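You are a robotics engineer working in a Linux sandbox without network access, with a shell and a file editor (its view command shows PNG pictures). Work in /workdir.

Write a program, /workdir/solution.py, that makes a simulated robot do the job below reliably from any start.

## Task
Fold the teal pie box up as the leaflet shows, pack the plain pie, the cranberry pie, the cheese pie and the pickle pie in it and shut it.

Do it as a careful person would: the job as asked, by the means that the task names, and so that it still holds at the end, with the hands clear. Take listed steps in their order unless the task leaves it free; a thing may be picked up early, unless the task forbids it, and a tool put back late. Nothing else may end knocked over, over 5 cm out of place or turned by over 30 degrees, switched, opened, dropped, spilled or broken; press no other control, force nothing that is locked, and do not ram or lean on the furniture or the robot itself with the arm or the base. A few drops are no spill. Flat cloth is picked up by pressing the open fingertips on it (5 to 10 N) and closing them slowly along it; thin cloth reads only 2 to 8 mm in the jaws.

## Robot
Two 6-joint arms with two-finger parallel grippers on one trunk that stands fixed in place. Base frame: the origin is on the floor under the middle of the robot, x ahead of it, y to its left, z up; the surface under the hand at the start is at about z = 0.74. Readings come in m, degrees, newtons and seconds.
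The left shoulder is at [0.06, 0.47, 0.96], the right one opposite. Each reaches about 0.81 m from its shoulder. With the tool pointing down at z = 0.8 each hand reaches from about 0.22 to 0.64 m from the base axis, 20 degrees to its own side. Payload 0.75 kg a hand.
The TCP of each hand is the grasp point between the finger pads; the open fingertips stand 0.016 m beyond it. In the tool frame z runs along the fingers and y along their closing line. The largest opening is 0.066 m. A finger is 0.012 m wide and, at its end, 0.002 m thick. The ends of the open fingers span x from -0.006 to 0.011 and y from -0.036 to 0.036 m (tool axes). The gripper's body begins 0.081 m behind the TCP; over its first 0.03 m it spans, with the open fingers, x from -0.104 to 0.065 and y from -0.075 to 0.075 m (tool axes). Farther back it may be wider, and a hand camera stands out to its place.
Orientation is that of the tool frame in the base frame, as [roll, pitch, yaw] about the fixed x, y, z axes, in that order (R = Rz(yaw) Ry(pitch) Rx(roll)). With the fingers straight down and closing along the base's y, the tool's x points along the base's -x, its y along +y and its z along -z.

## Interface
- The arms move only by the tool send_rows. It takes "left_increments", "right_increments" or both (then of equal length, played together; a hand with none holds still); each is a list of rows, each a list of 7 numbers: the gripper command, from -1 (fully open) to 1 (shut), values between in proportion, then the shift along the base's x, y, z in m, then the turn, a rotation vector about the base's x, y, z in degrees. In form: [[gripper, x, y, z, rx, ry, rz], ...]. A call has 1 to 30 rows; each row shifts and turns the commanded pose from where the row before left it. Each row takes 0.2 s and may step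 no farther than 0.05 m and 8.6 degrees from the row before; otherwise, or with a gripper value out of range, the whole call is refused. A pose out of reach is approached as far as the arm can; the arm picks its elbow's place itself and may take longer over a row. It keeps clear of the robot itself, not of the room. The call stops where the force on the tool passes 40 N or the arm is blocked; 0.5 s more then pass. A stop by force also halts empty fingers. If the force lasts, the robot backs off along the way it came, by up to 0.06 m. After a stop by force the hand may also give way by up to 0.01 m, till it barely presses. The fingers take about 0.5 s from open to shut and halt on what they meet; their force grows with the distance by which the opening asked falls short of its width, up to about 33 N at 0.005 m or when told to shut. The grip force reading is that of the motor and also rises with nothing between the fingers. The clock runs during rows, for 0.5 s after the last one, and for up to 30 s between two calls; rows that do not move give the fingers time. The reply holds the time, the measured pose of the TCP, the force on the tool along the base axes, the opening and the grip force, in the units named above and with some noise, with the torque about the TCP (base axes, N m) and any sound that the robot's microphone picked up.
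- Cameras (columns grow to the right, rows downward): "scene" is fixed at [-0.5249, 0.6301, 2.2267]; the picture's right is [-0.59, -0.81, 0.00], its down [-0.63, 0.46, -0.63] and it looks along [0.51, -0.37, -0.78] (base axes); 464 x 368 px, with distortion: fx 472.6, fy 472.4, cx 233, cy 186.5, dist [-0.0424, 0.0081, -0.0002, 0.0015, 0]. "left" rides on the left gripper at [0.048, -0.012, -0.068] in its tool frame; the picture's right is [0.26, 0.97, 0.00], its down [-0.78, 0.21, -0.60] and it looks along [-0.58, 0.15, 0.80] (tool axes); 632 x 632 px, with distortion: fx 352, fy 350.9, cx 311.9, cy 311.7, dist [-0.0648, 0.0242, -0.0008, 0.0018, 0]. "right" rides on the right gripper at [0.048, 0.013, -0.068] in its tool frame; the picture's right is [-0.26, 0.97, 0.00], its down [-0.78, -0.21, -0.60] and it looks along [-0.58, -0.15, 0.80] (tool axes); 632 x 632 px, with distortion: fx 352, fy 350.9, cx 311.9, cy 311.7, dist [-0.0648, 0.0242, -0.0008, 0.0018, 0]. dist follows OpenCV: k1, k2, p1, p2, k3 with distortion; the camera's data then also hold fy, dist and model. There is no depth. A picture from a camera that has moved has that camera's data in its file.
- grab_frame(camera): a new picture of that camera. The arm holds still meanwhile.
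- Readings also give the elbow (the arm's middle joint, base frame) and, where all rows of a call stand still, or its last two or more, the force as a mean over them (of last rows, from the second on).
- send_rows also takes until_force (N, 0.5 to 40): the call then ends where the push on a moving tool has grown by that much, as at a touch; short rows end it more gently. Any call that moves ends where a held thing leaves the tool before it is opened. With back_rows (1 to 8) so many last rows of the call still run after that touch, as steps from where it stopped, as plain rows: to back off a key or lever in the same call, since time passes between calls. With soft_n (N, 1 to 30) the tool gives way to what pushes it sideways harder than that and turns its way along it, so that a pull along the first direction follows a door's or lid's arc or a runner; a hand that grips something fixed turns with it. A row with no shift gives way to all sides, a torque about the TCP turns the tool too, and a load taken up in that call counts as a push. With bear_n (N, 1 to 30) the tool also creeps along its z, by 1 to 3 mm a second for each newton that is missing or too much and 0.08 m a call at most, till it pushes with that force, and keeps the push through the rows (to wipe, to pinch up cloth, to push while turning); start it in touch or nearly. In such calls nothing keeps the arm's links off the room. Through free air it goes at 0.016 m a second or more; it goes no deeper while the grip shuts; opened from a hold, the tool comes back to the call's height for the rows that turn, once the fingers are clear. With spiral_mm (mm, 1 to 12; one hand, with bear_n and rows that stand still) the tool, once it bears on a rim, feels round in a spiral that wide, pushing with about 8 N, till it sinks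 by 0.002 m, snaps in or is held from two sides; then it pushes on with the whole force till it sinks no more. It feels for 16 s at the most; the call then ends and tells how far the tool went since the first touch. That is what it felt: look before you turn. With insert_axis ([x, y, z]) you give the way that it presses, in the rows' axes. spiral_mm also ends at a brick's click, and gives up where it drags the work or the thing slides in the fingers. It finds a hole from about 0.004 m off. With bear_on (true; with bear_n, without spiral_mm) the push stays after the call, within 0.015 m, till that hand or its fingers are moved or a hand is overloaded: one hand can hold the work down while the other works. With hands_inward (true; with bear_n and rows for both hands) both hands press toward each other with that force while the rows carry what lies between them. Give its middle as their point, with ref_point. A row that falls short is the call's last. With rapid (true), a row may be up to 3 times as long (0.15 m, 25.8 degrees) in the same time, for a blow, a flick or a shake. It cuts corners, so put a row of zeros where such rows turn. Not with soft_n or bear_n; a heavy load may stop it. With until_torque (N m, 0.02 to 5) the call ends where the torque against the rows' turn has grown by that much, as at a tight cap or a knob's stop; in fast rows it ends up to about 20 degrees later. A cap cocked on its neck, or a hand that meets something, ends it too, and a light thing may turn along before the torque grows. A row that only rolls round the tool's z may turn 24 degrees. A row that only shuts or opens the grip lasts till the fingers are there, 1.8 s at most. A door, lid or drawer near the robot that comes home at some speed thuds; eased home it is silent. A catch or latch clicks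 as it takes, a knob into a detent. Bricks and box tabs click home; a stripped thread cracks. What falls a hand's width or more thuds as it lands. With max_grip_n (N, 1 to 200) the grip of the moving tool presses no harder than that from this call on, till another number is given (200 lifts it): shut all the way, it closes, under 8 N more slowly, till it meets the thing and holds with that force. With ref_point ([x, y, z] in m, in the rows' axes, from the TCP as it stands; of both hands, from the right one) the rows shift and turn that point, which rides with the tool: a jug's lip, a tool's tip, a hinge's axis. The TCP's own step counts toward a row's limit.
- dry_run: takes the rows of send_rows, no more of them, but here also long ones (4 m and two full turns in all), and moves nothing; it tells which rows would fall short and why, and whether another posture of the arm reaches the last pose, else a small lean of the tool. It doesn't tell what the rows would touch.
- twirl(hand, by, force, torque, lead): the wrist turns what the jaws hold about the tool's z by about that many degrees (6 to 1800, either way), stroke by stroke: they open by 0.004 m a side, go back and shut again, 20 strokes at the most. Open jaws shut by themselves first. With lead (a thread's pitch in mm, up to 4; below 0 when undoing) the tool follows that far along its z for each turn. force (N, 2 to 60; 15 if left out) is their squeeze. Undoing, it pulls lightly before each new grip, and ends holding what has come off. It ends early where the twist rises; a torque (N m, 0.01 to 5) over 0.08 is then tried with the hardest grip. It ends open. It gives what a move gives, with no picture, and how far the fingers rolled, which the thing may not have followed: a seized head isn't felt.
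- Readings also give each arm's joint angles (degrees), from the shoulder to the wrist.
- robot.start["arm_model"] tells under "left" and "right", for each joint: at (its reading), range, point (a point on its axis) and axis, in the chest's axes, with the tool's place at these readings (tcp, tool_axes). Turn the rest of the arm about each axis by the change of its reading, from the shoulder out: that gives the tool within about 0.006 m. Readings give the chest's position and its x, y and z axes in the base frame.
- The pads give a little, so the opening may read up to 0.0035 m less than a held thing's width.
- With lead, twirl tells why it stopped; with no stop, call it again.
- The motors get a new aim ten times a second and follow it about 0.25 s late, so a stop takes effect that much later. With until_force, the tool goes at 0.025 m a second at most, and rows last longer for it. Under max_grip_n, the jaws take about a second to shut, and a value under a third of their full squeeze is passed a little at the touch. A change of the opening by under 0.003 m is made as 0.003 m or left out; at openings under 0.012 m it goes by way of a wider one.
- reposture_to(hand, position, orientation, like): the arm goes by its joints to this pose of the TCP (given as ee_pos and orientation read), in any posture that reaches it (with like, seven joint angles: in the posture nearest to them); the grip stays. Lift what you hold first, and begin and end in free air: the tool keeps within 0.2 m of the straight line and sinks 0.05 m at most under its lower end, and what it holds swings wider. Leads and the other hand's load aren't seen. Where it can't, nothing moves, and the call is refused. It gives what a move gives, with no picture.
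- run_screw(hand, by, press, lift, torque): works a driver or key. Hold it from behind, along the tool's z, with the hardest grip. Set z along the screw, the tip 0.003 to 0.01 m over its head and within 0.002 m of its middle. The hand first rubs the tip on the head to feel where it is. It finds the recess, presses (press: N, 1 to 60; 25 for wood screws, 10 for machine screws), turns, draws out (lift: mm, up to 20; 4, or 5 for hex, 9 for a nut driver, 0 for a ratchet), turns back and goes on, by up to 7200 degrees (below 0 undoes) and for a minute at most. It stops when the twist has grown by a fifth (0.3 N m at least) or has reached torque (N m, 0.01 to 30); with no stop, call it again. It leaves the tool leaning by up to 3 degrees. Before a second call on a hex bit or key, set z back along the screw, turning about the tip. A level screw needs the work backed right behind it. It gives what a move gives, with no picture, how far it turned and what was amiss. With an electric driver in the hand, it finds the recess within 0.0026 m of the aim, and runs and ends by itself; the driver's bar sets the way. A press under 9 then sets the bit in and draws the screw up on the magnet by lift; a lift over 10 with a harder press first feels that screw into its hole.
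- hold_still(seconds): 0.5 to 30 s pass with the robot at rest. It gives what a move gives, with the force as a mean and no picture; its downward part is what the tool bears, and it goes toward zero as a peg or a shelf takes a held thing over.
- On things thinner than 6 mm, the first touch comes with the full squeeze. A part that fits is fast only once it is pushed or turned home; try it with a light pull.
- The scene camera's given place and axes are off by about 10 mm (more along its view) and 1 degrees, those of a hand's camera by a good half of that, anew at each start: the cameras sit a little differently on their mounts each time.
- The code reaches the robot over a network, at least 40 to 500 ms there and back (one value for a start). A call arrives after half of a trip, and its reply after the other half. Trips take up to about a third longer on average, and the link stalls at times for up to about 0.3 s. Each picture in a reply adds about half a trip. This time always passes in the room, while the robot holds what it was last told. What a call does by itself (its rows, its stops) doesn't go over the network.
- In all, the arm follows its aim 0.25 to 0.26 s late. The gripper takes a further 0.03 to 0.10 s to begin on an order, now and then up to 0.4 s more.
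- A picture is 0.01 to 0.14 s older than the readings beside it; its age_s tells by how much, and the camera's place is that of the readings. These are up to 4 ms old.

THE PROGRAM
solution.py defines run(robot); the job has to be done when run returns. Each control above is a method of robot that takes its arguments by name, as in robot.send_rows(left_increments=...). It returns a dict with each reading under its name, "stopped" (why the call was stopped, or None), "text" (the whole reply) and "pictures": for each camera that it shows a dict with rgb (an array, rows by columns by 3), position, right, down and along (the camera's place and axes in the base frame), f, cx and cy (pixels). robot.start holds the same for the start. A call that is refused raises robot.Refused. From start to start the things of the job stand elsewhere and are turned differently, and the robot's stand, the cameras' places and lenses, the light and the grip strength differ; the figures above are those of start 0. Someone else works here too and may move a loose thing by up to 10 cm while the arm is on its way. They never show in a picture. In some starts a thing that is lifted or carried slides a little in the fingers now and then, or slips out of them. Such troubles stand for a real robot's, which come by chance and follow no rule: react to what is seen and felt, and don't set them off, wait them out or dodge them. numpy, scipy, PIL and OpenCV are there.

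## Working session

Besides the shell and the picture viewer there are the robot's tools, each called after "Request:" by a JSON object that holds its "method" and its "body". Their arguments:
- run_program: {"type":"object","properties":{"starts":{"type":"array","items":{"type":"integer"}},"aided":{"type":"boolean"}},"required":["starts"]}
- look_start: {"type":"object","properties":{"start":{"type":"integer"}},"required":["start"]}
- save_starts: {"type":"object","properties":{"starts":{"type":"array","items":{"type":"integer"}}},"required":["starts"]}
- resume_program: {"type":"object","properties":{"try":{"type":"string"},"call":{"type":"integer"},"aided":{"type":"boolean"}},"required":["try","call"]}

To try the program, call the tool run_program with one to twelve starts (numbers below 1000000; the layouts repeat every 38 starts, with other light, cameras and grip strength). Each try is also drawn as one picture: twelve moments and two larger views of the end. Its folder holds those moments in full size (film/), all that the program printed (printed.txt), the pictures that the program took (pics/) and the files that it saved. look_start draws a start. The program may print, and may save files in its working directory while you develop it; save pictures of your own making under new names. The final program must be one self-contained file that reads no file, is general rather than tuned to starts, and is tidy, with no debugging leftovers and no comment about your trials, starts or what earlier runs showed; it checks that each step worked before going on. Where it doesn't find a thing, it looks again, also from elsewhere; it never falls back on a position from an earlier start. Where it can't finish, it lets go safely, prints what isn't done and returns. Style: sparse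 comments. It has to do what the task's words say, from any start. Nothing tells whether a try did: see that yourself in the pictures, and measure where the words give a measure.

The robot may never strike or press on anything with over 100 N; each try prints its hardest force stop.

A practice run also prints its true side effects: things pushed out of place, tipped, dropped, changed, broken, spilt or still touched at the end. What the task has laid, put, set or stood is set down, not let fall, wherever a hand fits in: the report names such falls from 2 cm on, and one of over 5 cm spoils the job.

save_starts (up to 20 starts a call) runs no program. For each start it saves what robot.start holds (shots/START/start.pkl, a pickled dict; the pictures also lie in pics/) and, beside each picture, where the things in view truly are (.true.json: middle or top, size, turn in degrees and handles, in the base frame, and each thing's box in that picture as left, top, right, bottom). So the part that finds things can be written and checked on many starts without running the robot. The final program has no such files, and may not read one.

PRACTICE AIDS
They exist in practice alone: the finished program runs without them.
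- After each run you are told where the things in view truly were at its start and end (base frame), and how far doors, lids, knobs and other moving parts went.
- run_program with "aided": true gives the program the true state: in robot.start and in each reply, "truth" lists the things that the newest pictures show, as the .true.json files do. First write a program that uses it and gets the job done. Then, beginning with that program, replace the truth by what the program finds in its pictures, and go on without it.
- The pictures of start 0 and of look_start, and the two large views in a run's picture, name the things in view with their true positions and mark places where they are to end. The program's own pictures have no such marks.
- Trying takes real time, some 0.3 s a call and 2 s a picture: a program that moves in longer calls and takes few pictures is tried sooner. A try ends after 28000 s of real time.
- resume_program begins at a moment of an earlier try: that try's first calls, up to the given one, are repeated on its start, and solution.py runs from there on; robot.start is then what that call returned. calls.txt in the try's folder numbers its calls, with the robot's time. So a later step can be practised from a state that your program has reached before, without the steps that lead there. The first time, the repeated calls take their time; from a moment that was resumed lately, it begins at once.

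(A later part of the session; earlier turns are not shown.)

View /workdir/runs/004_start18/film.png

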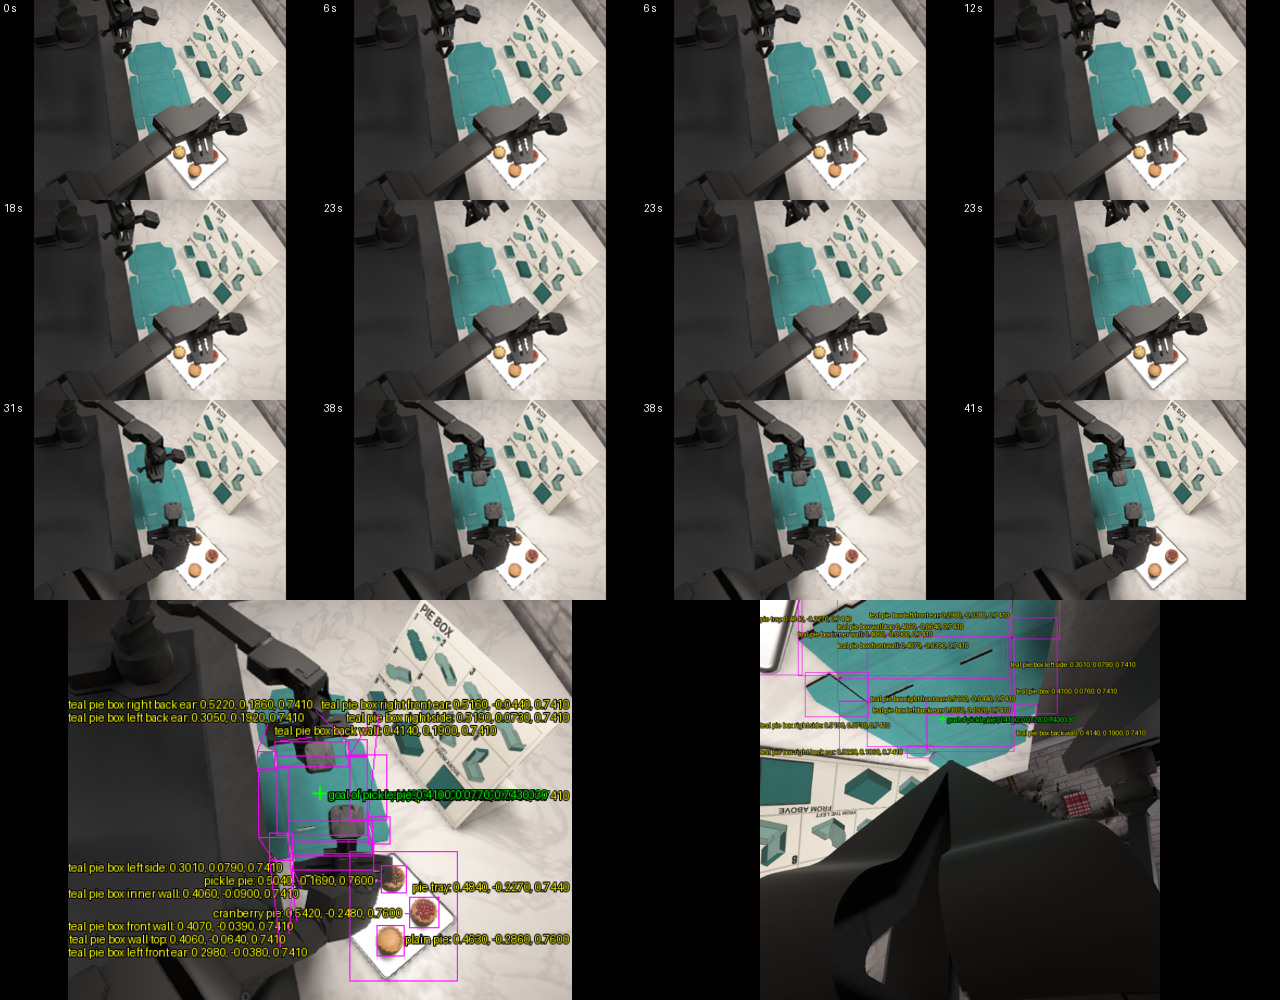

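```bash
cd /workdir; cat > dev/mont.py <<'E'
import cv2, sys, numpy as np, os
out=sys.argv[1]; cols=int(sys.argv[2]); w=int(sys.argv[3]); ims=[]
for f in sys.argv[4:]:
    im=cv2.imread(f); im=cv2.resize(im,(w,int(w*im.shape[0]/im.shape[1])),interpolation=cv2.INTER_AREA if w<im.shape[1] else cv2.INTER_CUBIC)
    cv2.putText(im,os.path.basename(f)[:-4],(3,14),0,0.5,(0,0,255),1)
    ims.append(im)
H=max(i.shape[0] for i in ims); ims=[np.pad(i,((0,H-i.shape[0]),(0,0),(0,0))) for i in ims]
while len(ims)%cols: ims.append(np.zeros_like(ims[0]))
cv2.imwrite(f'/workdir/view/{out}.png',np.vstack([np.hstack(ims[i:i+cols]) for i in range(0,len(ims),cols)]))
E
cd runs/004_start18/pics; python3 /workdir/dev/mont.py m 3 500 022_left.png 029_right.png 031_right.png 034_right.png 036_right.png 000_right.png
```

```text
(no output)
```

View /workdir/view/m.png

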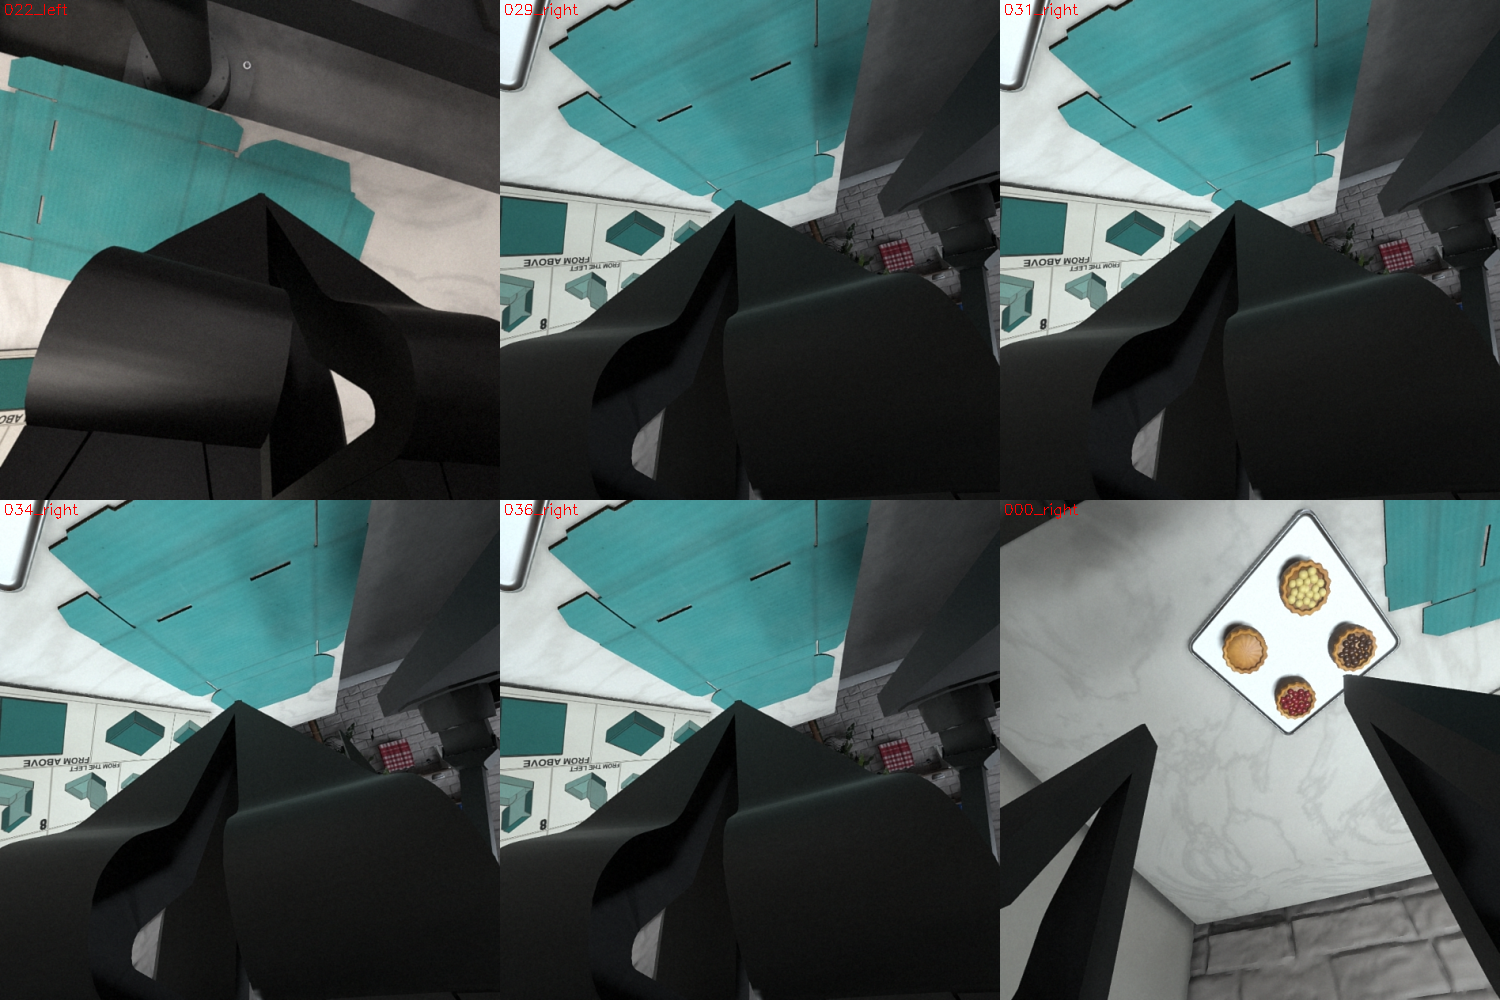

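```bash
cd /workdir; cat > solution.py <<'E'
import numpy as np, pickle, json, os
from scipy.spatial.transform import Rotation as Rot
def pose(r,h): return np.array(r[h+'_ee_pos']), Rot.from_euler('xyz',r[h+'_orientation'],degrees=True)
def rows(p0,R0,p1,R1,g,step=0.03,ang=7):
    d=np.array(p1)-p0; w=(R1*R0.inv()).as_rotvec(degrees=True)
    n=int(max(1,np.ceil(np.linalg.norm(d)/step),np.ceil(np.linalg.norm(w)/ang)))
    return [[g,*(d/n),*(w/n)]]*n
LOG=[]
def run(robot):
    r=robot.start
    D=Rot.from_euler('xyz',[180,0,180],degrees=True)
    def E(a,d): return Rot.from_euler(a,d,degrees=True)
    p,R=pose(r,'left')
    R1=E('x',-75)*D
    r=robot.send_rows(left_increments=rows(p,R,[0.38,0.0,0.92],R1,-1))
    p,R=pose(r,'right')
    r=robot.send_rows(right_increments=rows(p,R,[0.37,0.0,1.12],E('y',15)*D,-1)); print(r['stopped'],r['text'])
    ax=R1.apply([0,0,1])
    for k in range(4):
        for g in (-1,1):
            r=robot.send_rows(left_increments=[[g,0,0,0,0,0,0]]*2)
            f=robot.grab_frame(camera='right'); LOG.append((r,f))
        if k<3:
            r=robot.send_rows(left_increments=[[-1,0,0,0,*(ax*7.5*(1 if k>=0 else -1))]]*(6 if k<2 else 12)); print(r['stopped'],r['left_orientation'],r['left_joint angles'])
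    pickle.dump(LOG,open('log.pkl','wb'))
E
```

```text
(no output)
```

Request:
{"method": "run_program", "body": {"starts": [3]}}

```text
start 3: the program ran to its end; ended at 26 s after 21 calls; force stops 0; side effects: none; picture: runs/005_start3/film.png
truly, at the start (base frame, m): teal pie box middle [0.469, 0.091, 0.741], turned -16.0 degrees; plain pie middle [0.408, -0.348, 0.76], turned -48.0 degrees; teal pie box inside top [0.469, 0.092, 0.743], turned -16.0 degrees; cranberry pie middle [0.466, -0.414, 0.76], turned -8.0 degrees; cheese pie middle [0.474, -0.289, 0.76], turned 32.0 degrees; pickle pie middle [0.532, -0.355, 0.76], turned 72.0 degrees; teal pie box left front ear middle [0.332, 0.008, 0.741], turned to -0.0 degrees (shut 90.0, open 0.0); teal pie box inner wall middle [0.424, -0.069, 0.741], turned to 0.0 degrees (shut 90.0, open 0.0); teal pie box wall top middle [0.43, -0.044, 0.741], turned to 0.0 degrees (shut 90.0, open 0.0); teal pie box front wall middle [0.437, -0.019, 0.741], turned to -0.0 degrees (shut 90.0, open 0.0); teal pie box left side middle [0.363, 0.12, 0.741], turned to 0.0 degrees (shut 90.0, open 0.0); pie tray middle [0.47, -0.351, 0.744], turned -48.0 degrees; teal pie box right front ear middle [0.542, -0.051, 0.741], turned to -0.0 degrees (shut 90.0, open 0.0); teal pie box left back ear middle [0.395, 0.23, 0.741], turned to 0.0 degrees (shut 90.0, open 0.0); teal pie box right side middle [0.574, 0.061, 0.741], turned to 0.0 degrees (shut 90.0, open 0.0); teal pie box back wall middle [0.5, 0.201, 0.741], turned to -0.0 degrees (shut 90.0, open 0.0)
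truly, at the end (base frame, m): teal pie box middle [0.469, 0.091, 0.741], turned -16.0 degrees; plain pie middle [0.408, -0.348, 0.76], turned -48.0 degrees; teal pie box inside top [0.469, 0.092, 0.743], turned -16.0 degrees; cranberry pie middle [0.466, -0.414, 0.76], turned -8.0 degrees; cheese pie middle [0.474, -0.289, 0.76], turned 32.0 degrees; pickle pie middle [0.532, -0.355, 0.76], turned 72.0 degrees; teal pie box left front ear middle [0.332, 0.008, 0.741], turned to -0.0 degrees (shut 90.0, open 0.0); teal pie box front wall middle [0.437, -0.019, 0.741], turned to -0.0 degrees (shut 90.0, open 0.0); teal pie box wall top middle [0.43, -0.044, 0.741], turned to 0.0 degrees (shut 90.0, open 0.0); teal pie box inner wall middle [0.424, -0.069, 0.741], turned to 0.0 degrees (shut 90.0, open 0.0); teal pie box left side middle [0.363, 0.12, 0.741], turned to 0.0 degrees (shut 90.0, open 0.0); teal pie box right front ear middle [0.542, -0.051, 0.741], turned to -0.0 degrees (shut 90.0, open 0.0); teal pie box right side middle [0.574, 0.061, 0.741], turned to 0.0 degrees (shut 90.0, open 0.0); teal pie box left back ear middle [0.395, 0.23, 0.741], turned to 0.0 degrees (shut 90.0, open 0.0); teal pie box back wall middle [0.5, 0.201, 0.741], turned to -0.0 degrees (shut 90.0, open 0.0); teal pie box right back ear middle [0.604, 0.171, 0.741], turned to 0.0 degrees (shut 90.0, open 0.0)
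truly, parts that move: teal pie box left front ear turns from 90 (shut) to 0 (open) degrees: -0 at the start, -0 to -0 on the way, -0 at the end; teal pie box inner wall turns from 90 (shut) to 0 (open) degrees: 0 at the start, 0 to 0 on the way, 0 at the end; teal pie box wall top turns from 90 (shut) to 0 (open) degrees: 0 at the start, 0 to 0 on the way, 0 at the end; teal pie box front wall turns from 90 (shut) to 0 (open) degrees: -0 at the start, -0 to -0 on the way, -0 at the end; teal pie box left side turns from 90 (shut) to 0 (open) degrees: 0 at the start, 0 to 0 on the way, 0 at the end; teal pie box right front ear turns from 90 (shut) to 0 (open) degrees: -0 at the start, -0 to -0 on the way, -0 at the end; teal pie box left back ear turns from 90 (shut) to 0 (open) degrees: 0 at the start, 0 to 0 on the way, 0 at the end; teal pie box right side turns from 90 (shut) to 0 (open) degrees: 0 at the start, 0 to 0 on the way, 0 at the end
None clock: 5.8
left_ee_pos: [0.3791, -0.0007, 0.9263]
left_orientation: [-104.6, -0.2, -179.5]
left_force: [-0.5, -1.1, 2.2]
left_moment: [0.13, -0.06, 0.05]
left_grip_width: 0.066
left_finger_force: 0.2
left_joint angles: [41.1, 31.2, 0.0, 102.9, 110.2, 50.5, -45.7]
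left_elbow: [0.2159, 0.3339, 1.186]
right_ee_pos: [0.3689, -0.0949, 1.0854]
right_orientation: [-179.6, -10.8, 180.0]
right_force: [-5.1, -5.2, -3.0]
right_moment: [0.09, -0.1, -0.03]
right_grip_width: 0.066
right_finger_force: 0.0
right_joint angles: [47.4, 42.5, 0.0, 19.7, 9.5, 125.2, 52.3]
right_elbow: [0.2269, -0.2889, 1.141]
right hand out of reach, approached as far as the arm can: row 11 (row 11: joint 5 at its end (1 is at the shoulder); short by 0.012 m and 1.0 degrees)
right joints allow a turn about the tool's z of: [120.0, -220.0]
chest position: [-0.0, 0.0001, 0.96]
chest axes: [[1.0, 0.0, 0.0], [0.0, 1.0, 0.0], [0.0, 0.0, 1.0]]
None [-109.9, 41.9, 165.6] [40.9, 31.7, 0.0, 102.7, 108.9, 51.6, -89.4]
None [-175.2, 74.7, 93.3] [40.7, 31.8, 0.0, 102.2, 107.2, 51.7, -133.3]
None [113.8, 44.6, 15.0] [40.6, 31.9, 0.0, 101.2, 104.7, 50.8, -175.4]
```

```bash
cd /workdir; cd $(ls -d runs/* | tail -1)/pics; ls; python3 /workdir/dev/mont.py m 4 480 $(ls *right.png | tail -8)
```

```text
000_left.json
000_left.png
000_right.json
000_right.png
000_scene.json
000_scene.png
005_right.json
005_right.png
007_right.json
007_right.png
011_right.json
011_right.png
013_right.json
013_right.png
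017_right.json
017_right.png
019_right.json
019_right.png
023_right.json
023_right.png
025_right.json
025_right.png
```

View /workdir/view/m.png

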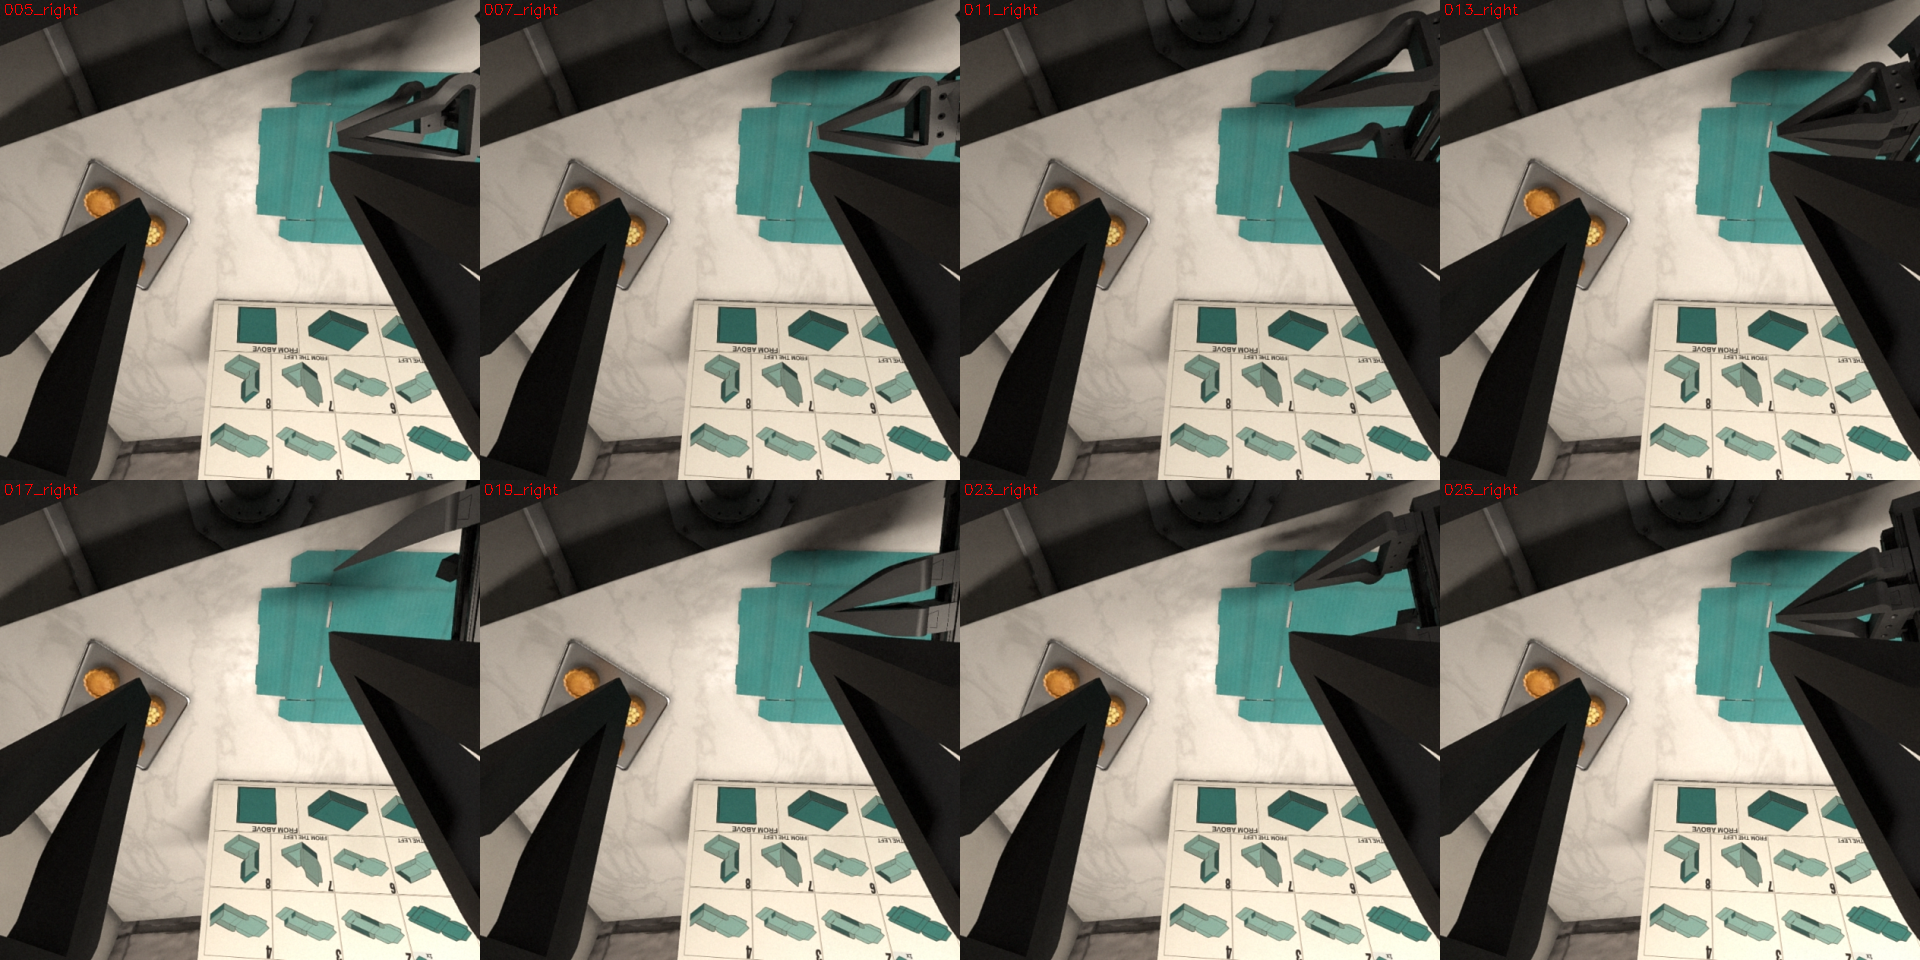

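```bash
cd /workdir; cat > dev/gr.py <<'E'
import pickle, numpy as np, cv2
from scipy.spatial.transform import Rotation as Rot
L=pickle.load(open('runs/005_start3/log.pkl','rb'))
def proj(c,P):
    d=P-c['position']; x=d@c['right'];y=d@c['down'];z=d@c['along']; x=x/z;y=y/z
    k1,k2,p1,p2,k3=c['dist']; r2=x*x+y*y; s=1+k1*r2+k2*r2*r2
    return np.stack([c['f']*(x*s+2*p1*x*y+p2*(r2+2*x*x))+c['cx'],c['fy']*(y*s+p1*(r2+2*y*y)+2*p2*x*y)+c['cy']],-1)
out=[]
for i,ax in [(1,0),(5,1),(4,1)]:
    r,f=L[i]; c=f['pictures']['right']
    p=np.array(r['left_ee_pos']);R=Rot.from_euler('xyz',r['left_orientation'],degrees=True).as_matrix()
    zz,uu=np.meshgrid(np.arange(0.04,-0.14,-0.0002),np.arange(-0.06,0.06,0.0002))
    P=p+zz[...,None]*R[:,2]+uu[...,None]*R[:,ax]
    print((c['position']-p)@R)
    m=proj(c,P).astype(np.float32)
    im=cv2.remap(c['rgb'][...,::-1],m[...,0],m[...,1],cv2.INTER_CUBIC)
    im=(255*(im/255.)**0.55).astype(np.uint8)
    for k in range(0,900,50): cv2.line(im,(k,0),(k,600),(0,255,255) if k==200 else (0,160,160),1)
    for k in range(0,600,50): cv2.line(im,(0,k),(900,k),(0,255,255) if k==300 else (0,160,160),1)
    out.append(im)
cv2.imwrite('view/m.png',np.vstack(out))
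E
python3 dev/gr.py
```

```text
[ 0.04548929 -0.2454577   0.02050321]
[-0.24974466 -0.04396447  0.01808181]
[-0.25013168 -0.04409836  0.01808887]
```

View /workdir/view/m.png

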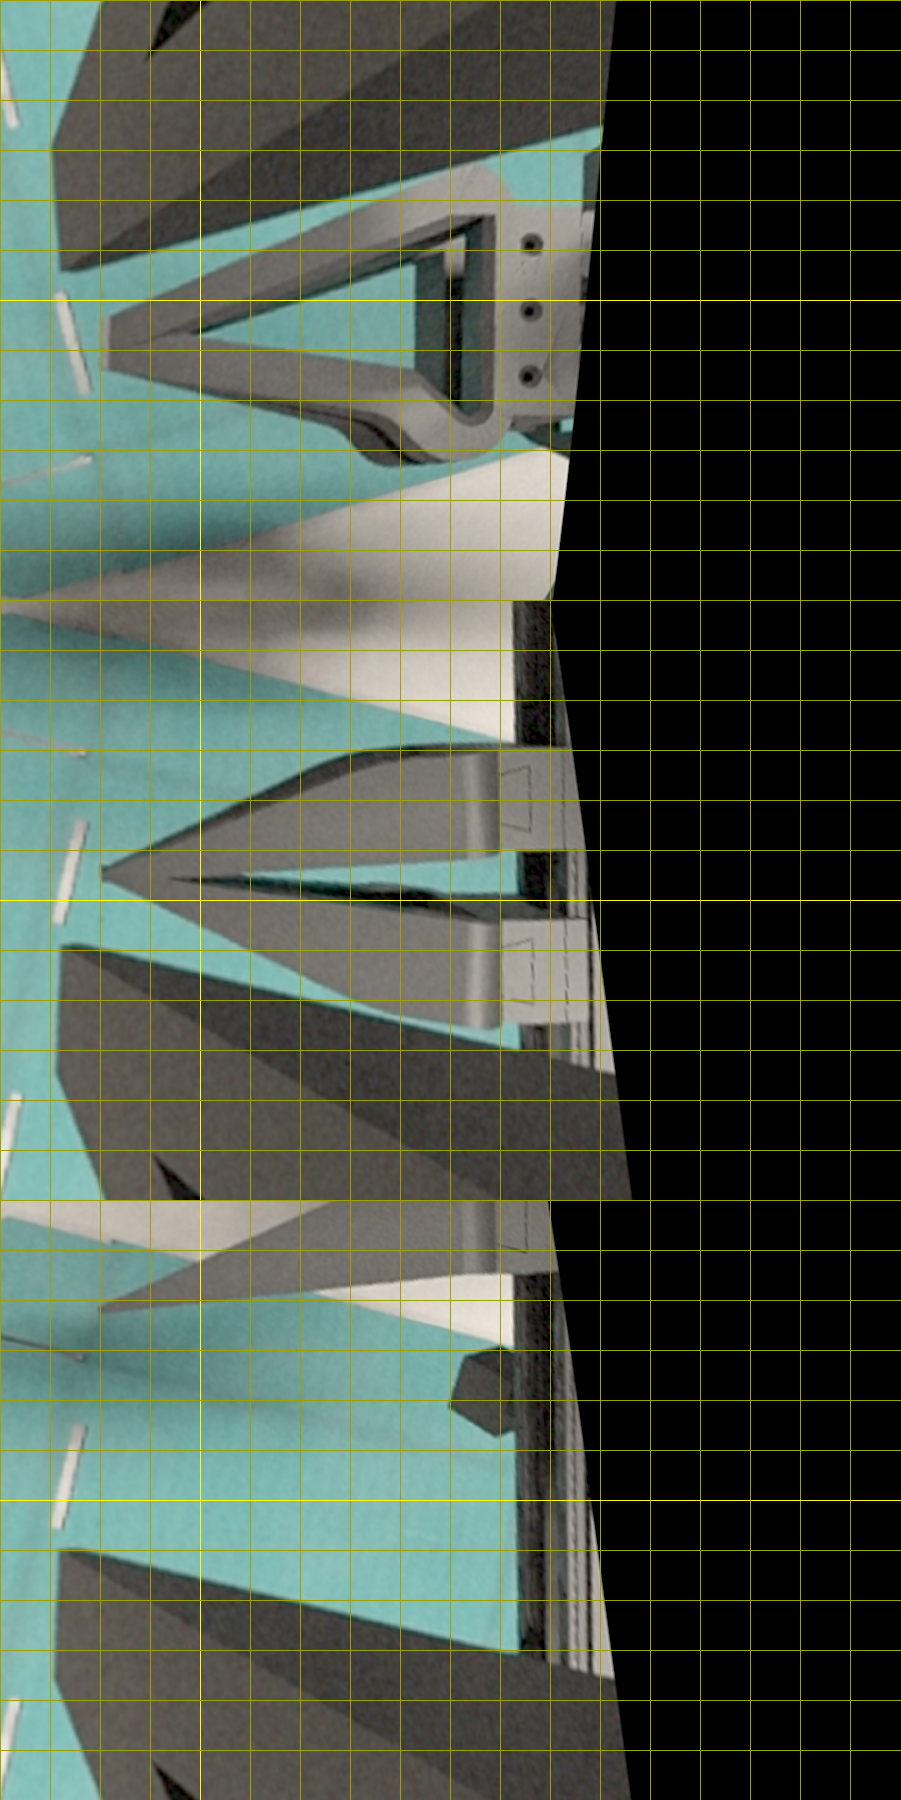

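```bash
cd /workdir
cat > dev/rect0.py <<'E'
import pickle, numpy as np, cv2, json,sys
def proj(c,P):
    d=P-c['position']; x=d@c['right'];y=d@c['down'];z=d@c['along']; x=x/z;y=y/z
    k1,k2,p1,p2,k3=c['dist']; r2=x*x+y*y; s=1+k1*r2+k2*r2*r2
    return np.stack([c['f']*(x*s+2*p1*x*y+p2*(r2+2*x*x))+c['cx'],c['fy']*(y*s+p1*(r2+2*y*y)+2*p2*x*y)+c['cy']],-1)
def truth(s):
    T={}
    for cam in ['left','scene','right']:
        for t in json.load(open(f'/workdir/shots/{s}/pics/000_{cam}.true.json'))['things']: T[t['name']]=t
    return T
if __name__=='__main__':
  out=[]
  for s in [17,2,22]:
    c=pickle.load(open(f'shots/{s}/start.pkl','rb'))['pictures']['left']; b=truth(s)['teal pie box']
    a=np.radians(b['yaw']); R=np.array([[np.cos(a),-np.sin(a),0],[np.sin(a),np.cos(a),0],[0,0,1]])
    yy,xx=np.meshgrid(np.arange(-0.22,0.38,0.0004),np.arange(-0.15,0.15,0.0004))
    P=np.stack([xx,yy,0*xx+0.001],-1)@R.T+b['centre']
    m=proj(c,P).astype(np.float32)
    out.append(cv2.remap(c['rgb'][...,::-1],m[...,0],m[...,1],cv2.INTER_CUBIC))
  cv2.imwrite('view/m.png',np.vstack(out[:2]))
E
python3 dev/rect0.py; python3 dev/mont.py m2 3 464 shots/22/pics/000_scene.png shots/25/pics/000_scene.png shots/26/pics/000_scene.png shots/31/pics/000_scene.png shots/32/pics/000_scene.png shots/34/pics/000_scene.png
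```

```text
(no output)
```

View /workdir/view/m.png

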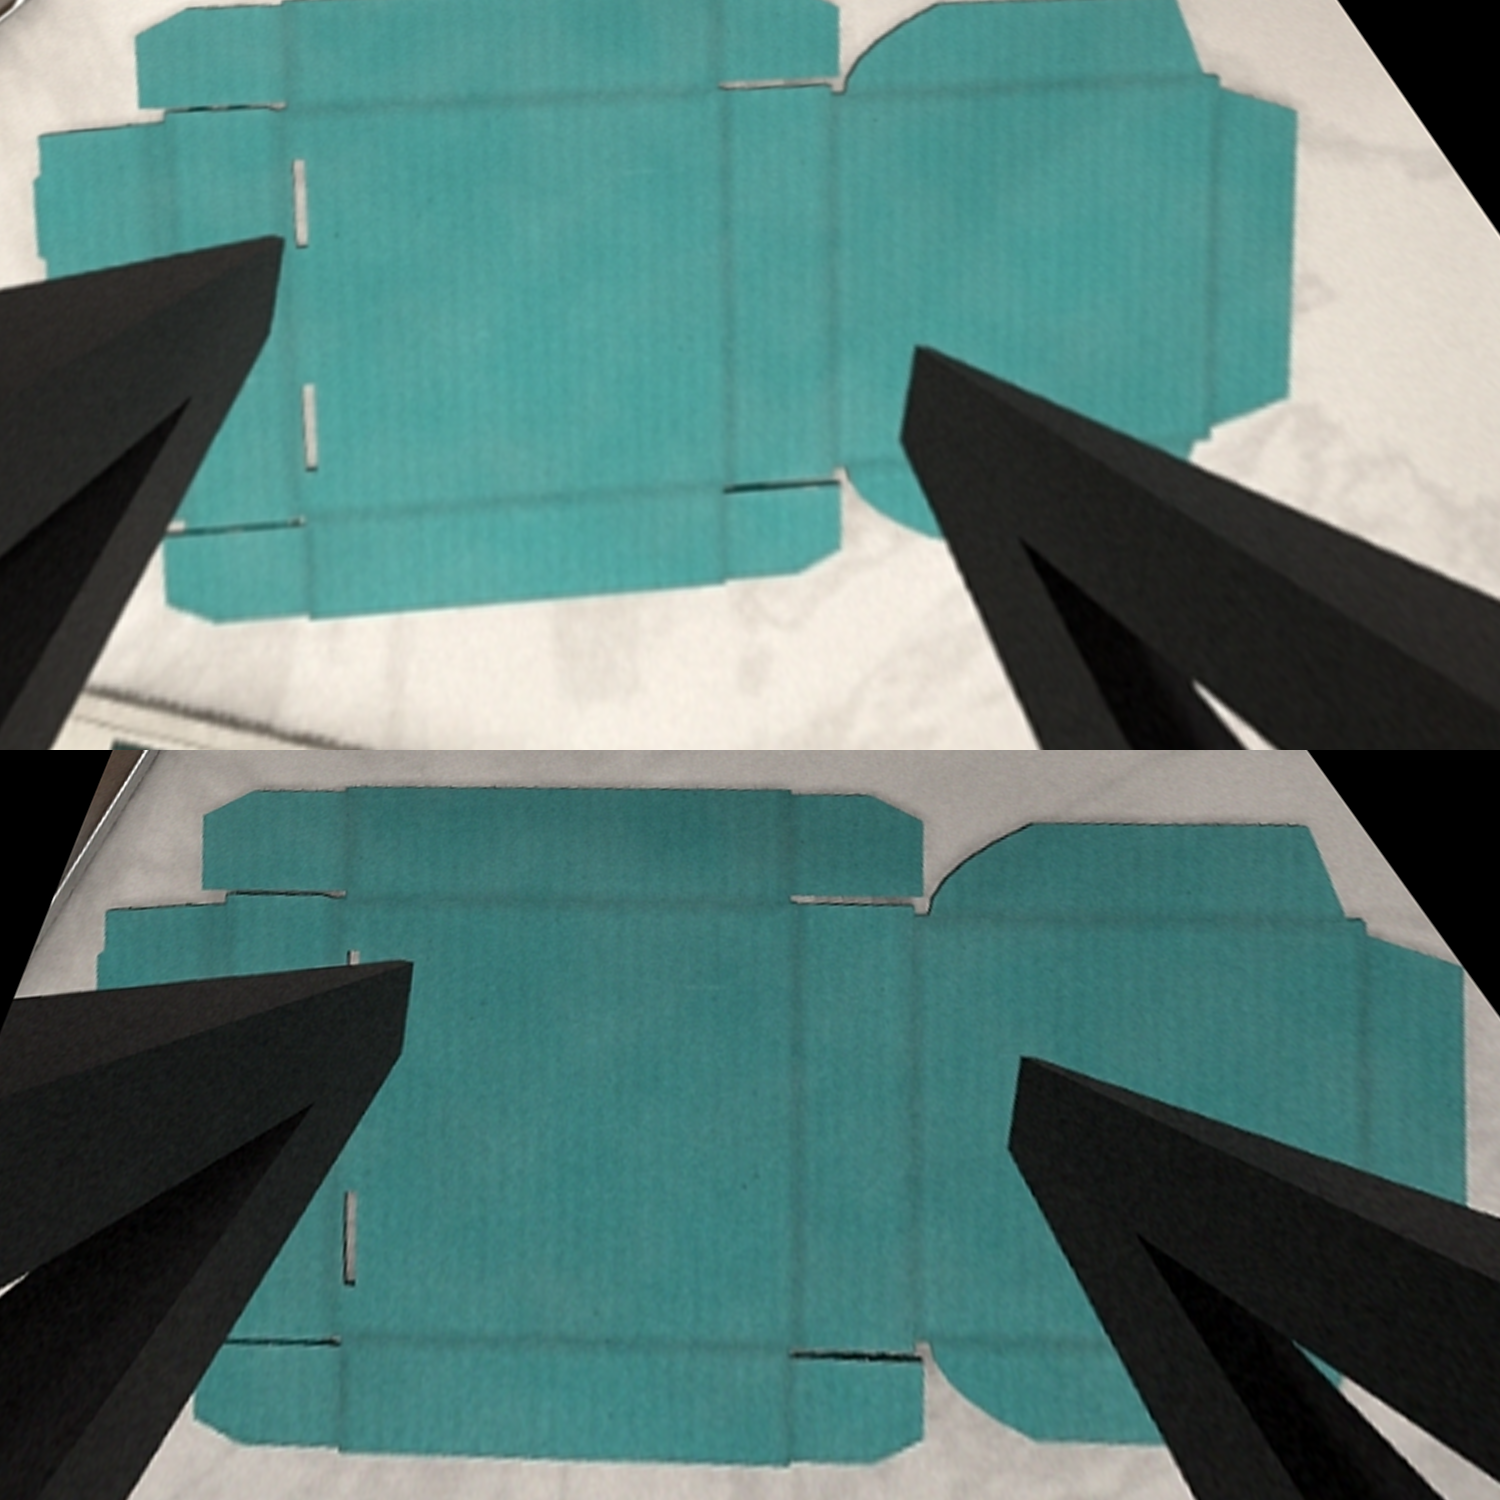

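View /workdir/view/m2.png

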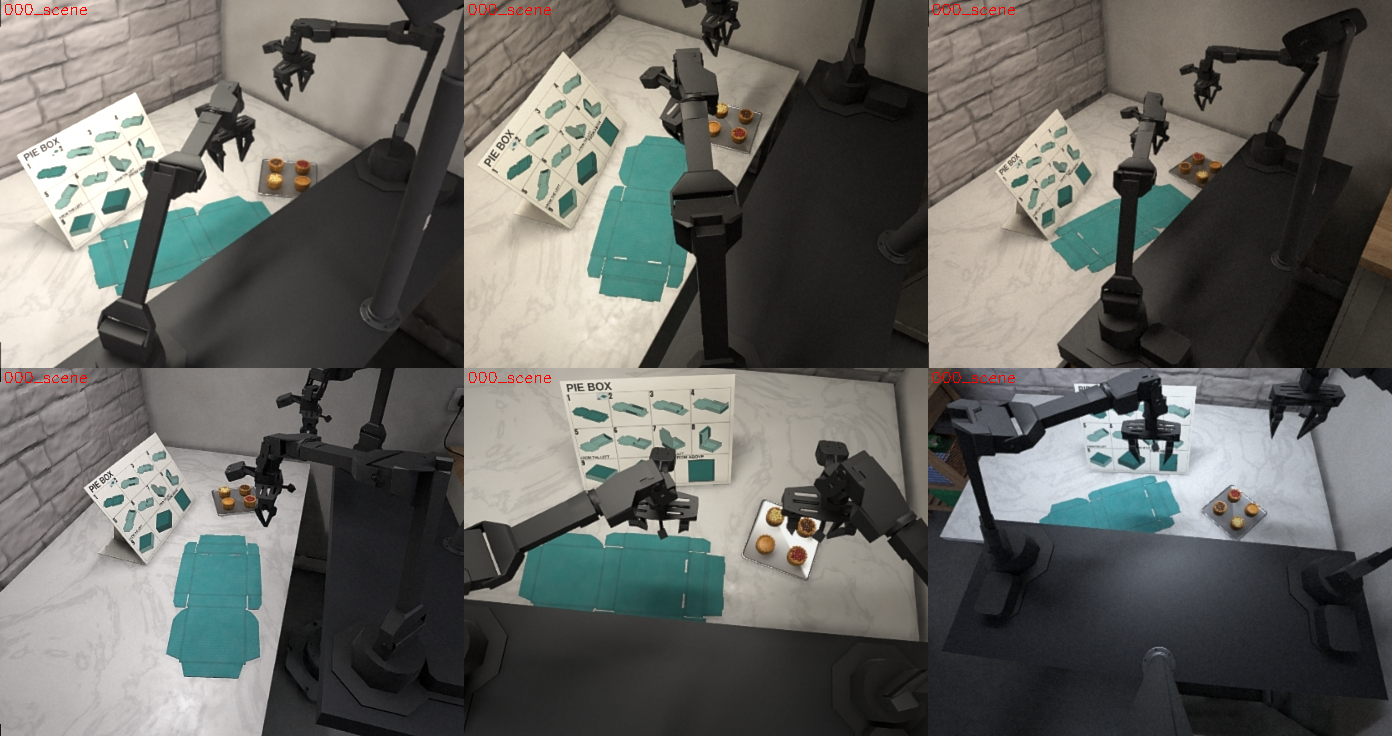

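```bash
cd /workdir
cat > dev/geom.py <<'E'
import json, numpy as np, collections
from scipy.optimize import least_squares
obs=[];init=[]
for s in range(38):
    T={}
    for cam in ['left','scene','right']:
        for t in json.load(open(f'/workdir/shots/{s}/pics/000_{cam}.true.json'))['things']: T[t['name']]=t
    b=T['teal pie box']; init.append([*b['centre'][:2],np.radians(b['yaw'])]); obs.append((s,'base',np.array(b['centre'][:2])))
    for n,t in T.items():
        if 'pivot' in t:
            n=n[13:]
            obs.append((s,n+' P',np.array(t['pivot'][:2])));obs.append((s,n+' C',np.array(t['centre'][:2])))
            if 'handles' in t: obs.append((s,n+' H',np.array(t['handles'][0][:2])))
X=np.array(init)
for it in range(20):
    acc=collections.defaultdict(list)
    for s,n,p in obs:
        c,si=np.cos(X[s,2]),np.sin(X[s,2]); d=p-X[s,:2]; q=np.array([c*d[0]+si*d[1],-si*d[0]+c*d[1]])
        k=n.replace('left ','').replace('right ','')
        if 'left' in n: q[0]*=-1
        acc[k].append(q)
    M={k:np.mean(v,0) for k,v in acc.items()}; M['base']*=0
    for k in M:
        if not any(w in k for w in ('side','ear','wing')): M[k][0]=0
    for s in range(38):
        A=np.array([M[n.replace('left ','').replace('right ','')]*([-1,1] if 'left' in n else 1) for ss,n,p in obs if ss==s]);B=np.array([p for ss,n,p in obs if ss==s])
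        if len(A)<3: continue
        a=A-A.mean(0);b=B-B.mean(0); th=np.arctan2((a[:,0]*b[:,1]-a[:,1]*b[:,0]).sum(),(a*b).sum()); c,si=np.cos(th),np.sin(th)
        X[s]=[*(B.mean(0)-np.array([[c,-si],[si,c]])@A.mean(0)),th]
for k in sorted(M): print(k,len(acc[k]),np.round(M[k]*1000,2))
np.save('/workdir/dev/truepose.npy',X)
E
python3 dev/geom.py
```

```text
back ear C 43 [109.01 113.56]
back ear H 43 [100.9  132.66]
back ear P 43 [109.8   88.25]
back wall C 38 [  0.  114.2]
back wall P 38 [ 0.   91.52]
base 38 [ 0. -0.]
front ear C 66 [ 109.13 -116.84]
front ear H 66 [ 102.07 -139.11]
front ear P 66 [109.72 -88.24]
front wall C 35 [   0.   -114.31]
front wall P 35 [  0.   -91.69]
inner wall C 34 [   0.  -165.7]
inner wall H 34 [   0.   -179.85]
inner wall P 34 [   0.   -143.52]
lid C 6 [  0.   223.29]
lid P 6 [  0.   136.38]
lid flap C 3 [  0.   327.87]
lid flap H 3 [  0.   338.53]
lid flap P 3 [  0.   309.63]
lid wing C 11 [ 99.51 226.41]
lid wing H 11 [111.14 236.24]
lid wing P 11 [ 82.11 223.37]
side C 74 [ 1.0919e+02 -5.0000e-02]
side P 74 [ 8.649e+01 -5.000e-02]
wall top C 35 [   0.   -140.33]
wall top P 35 [   0.   -136.72]
```

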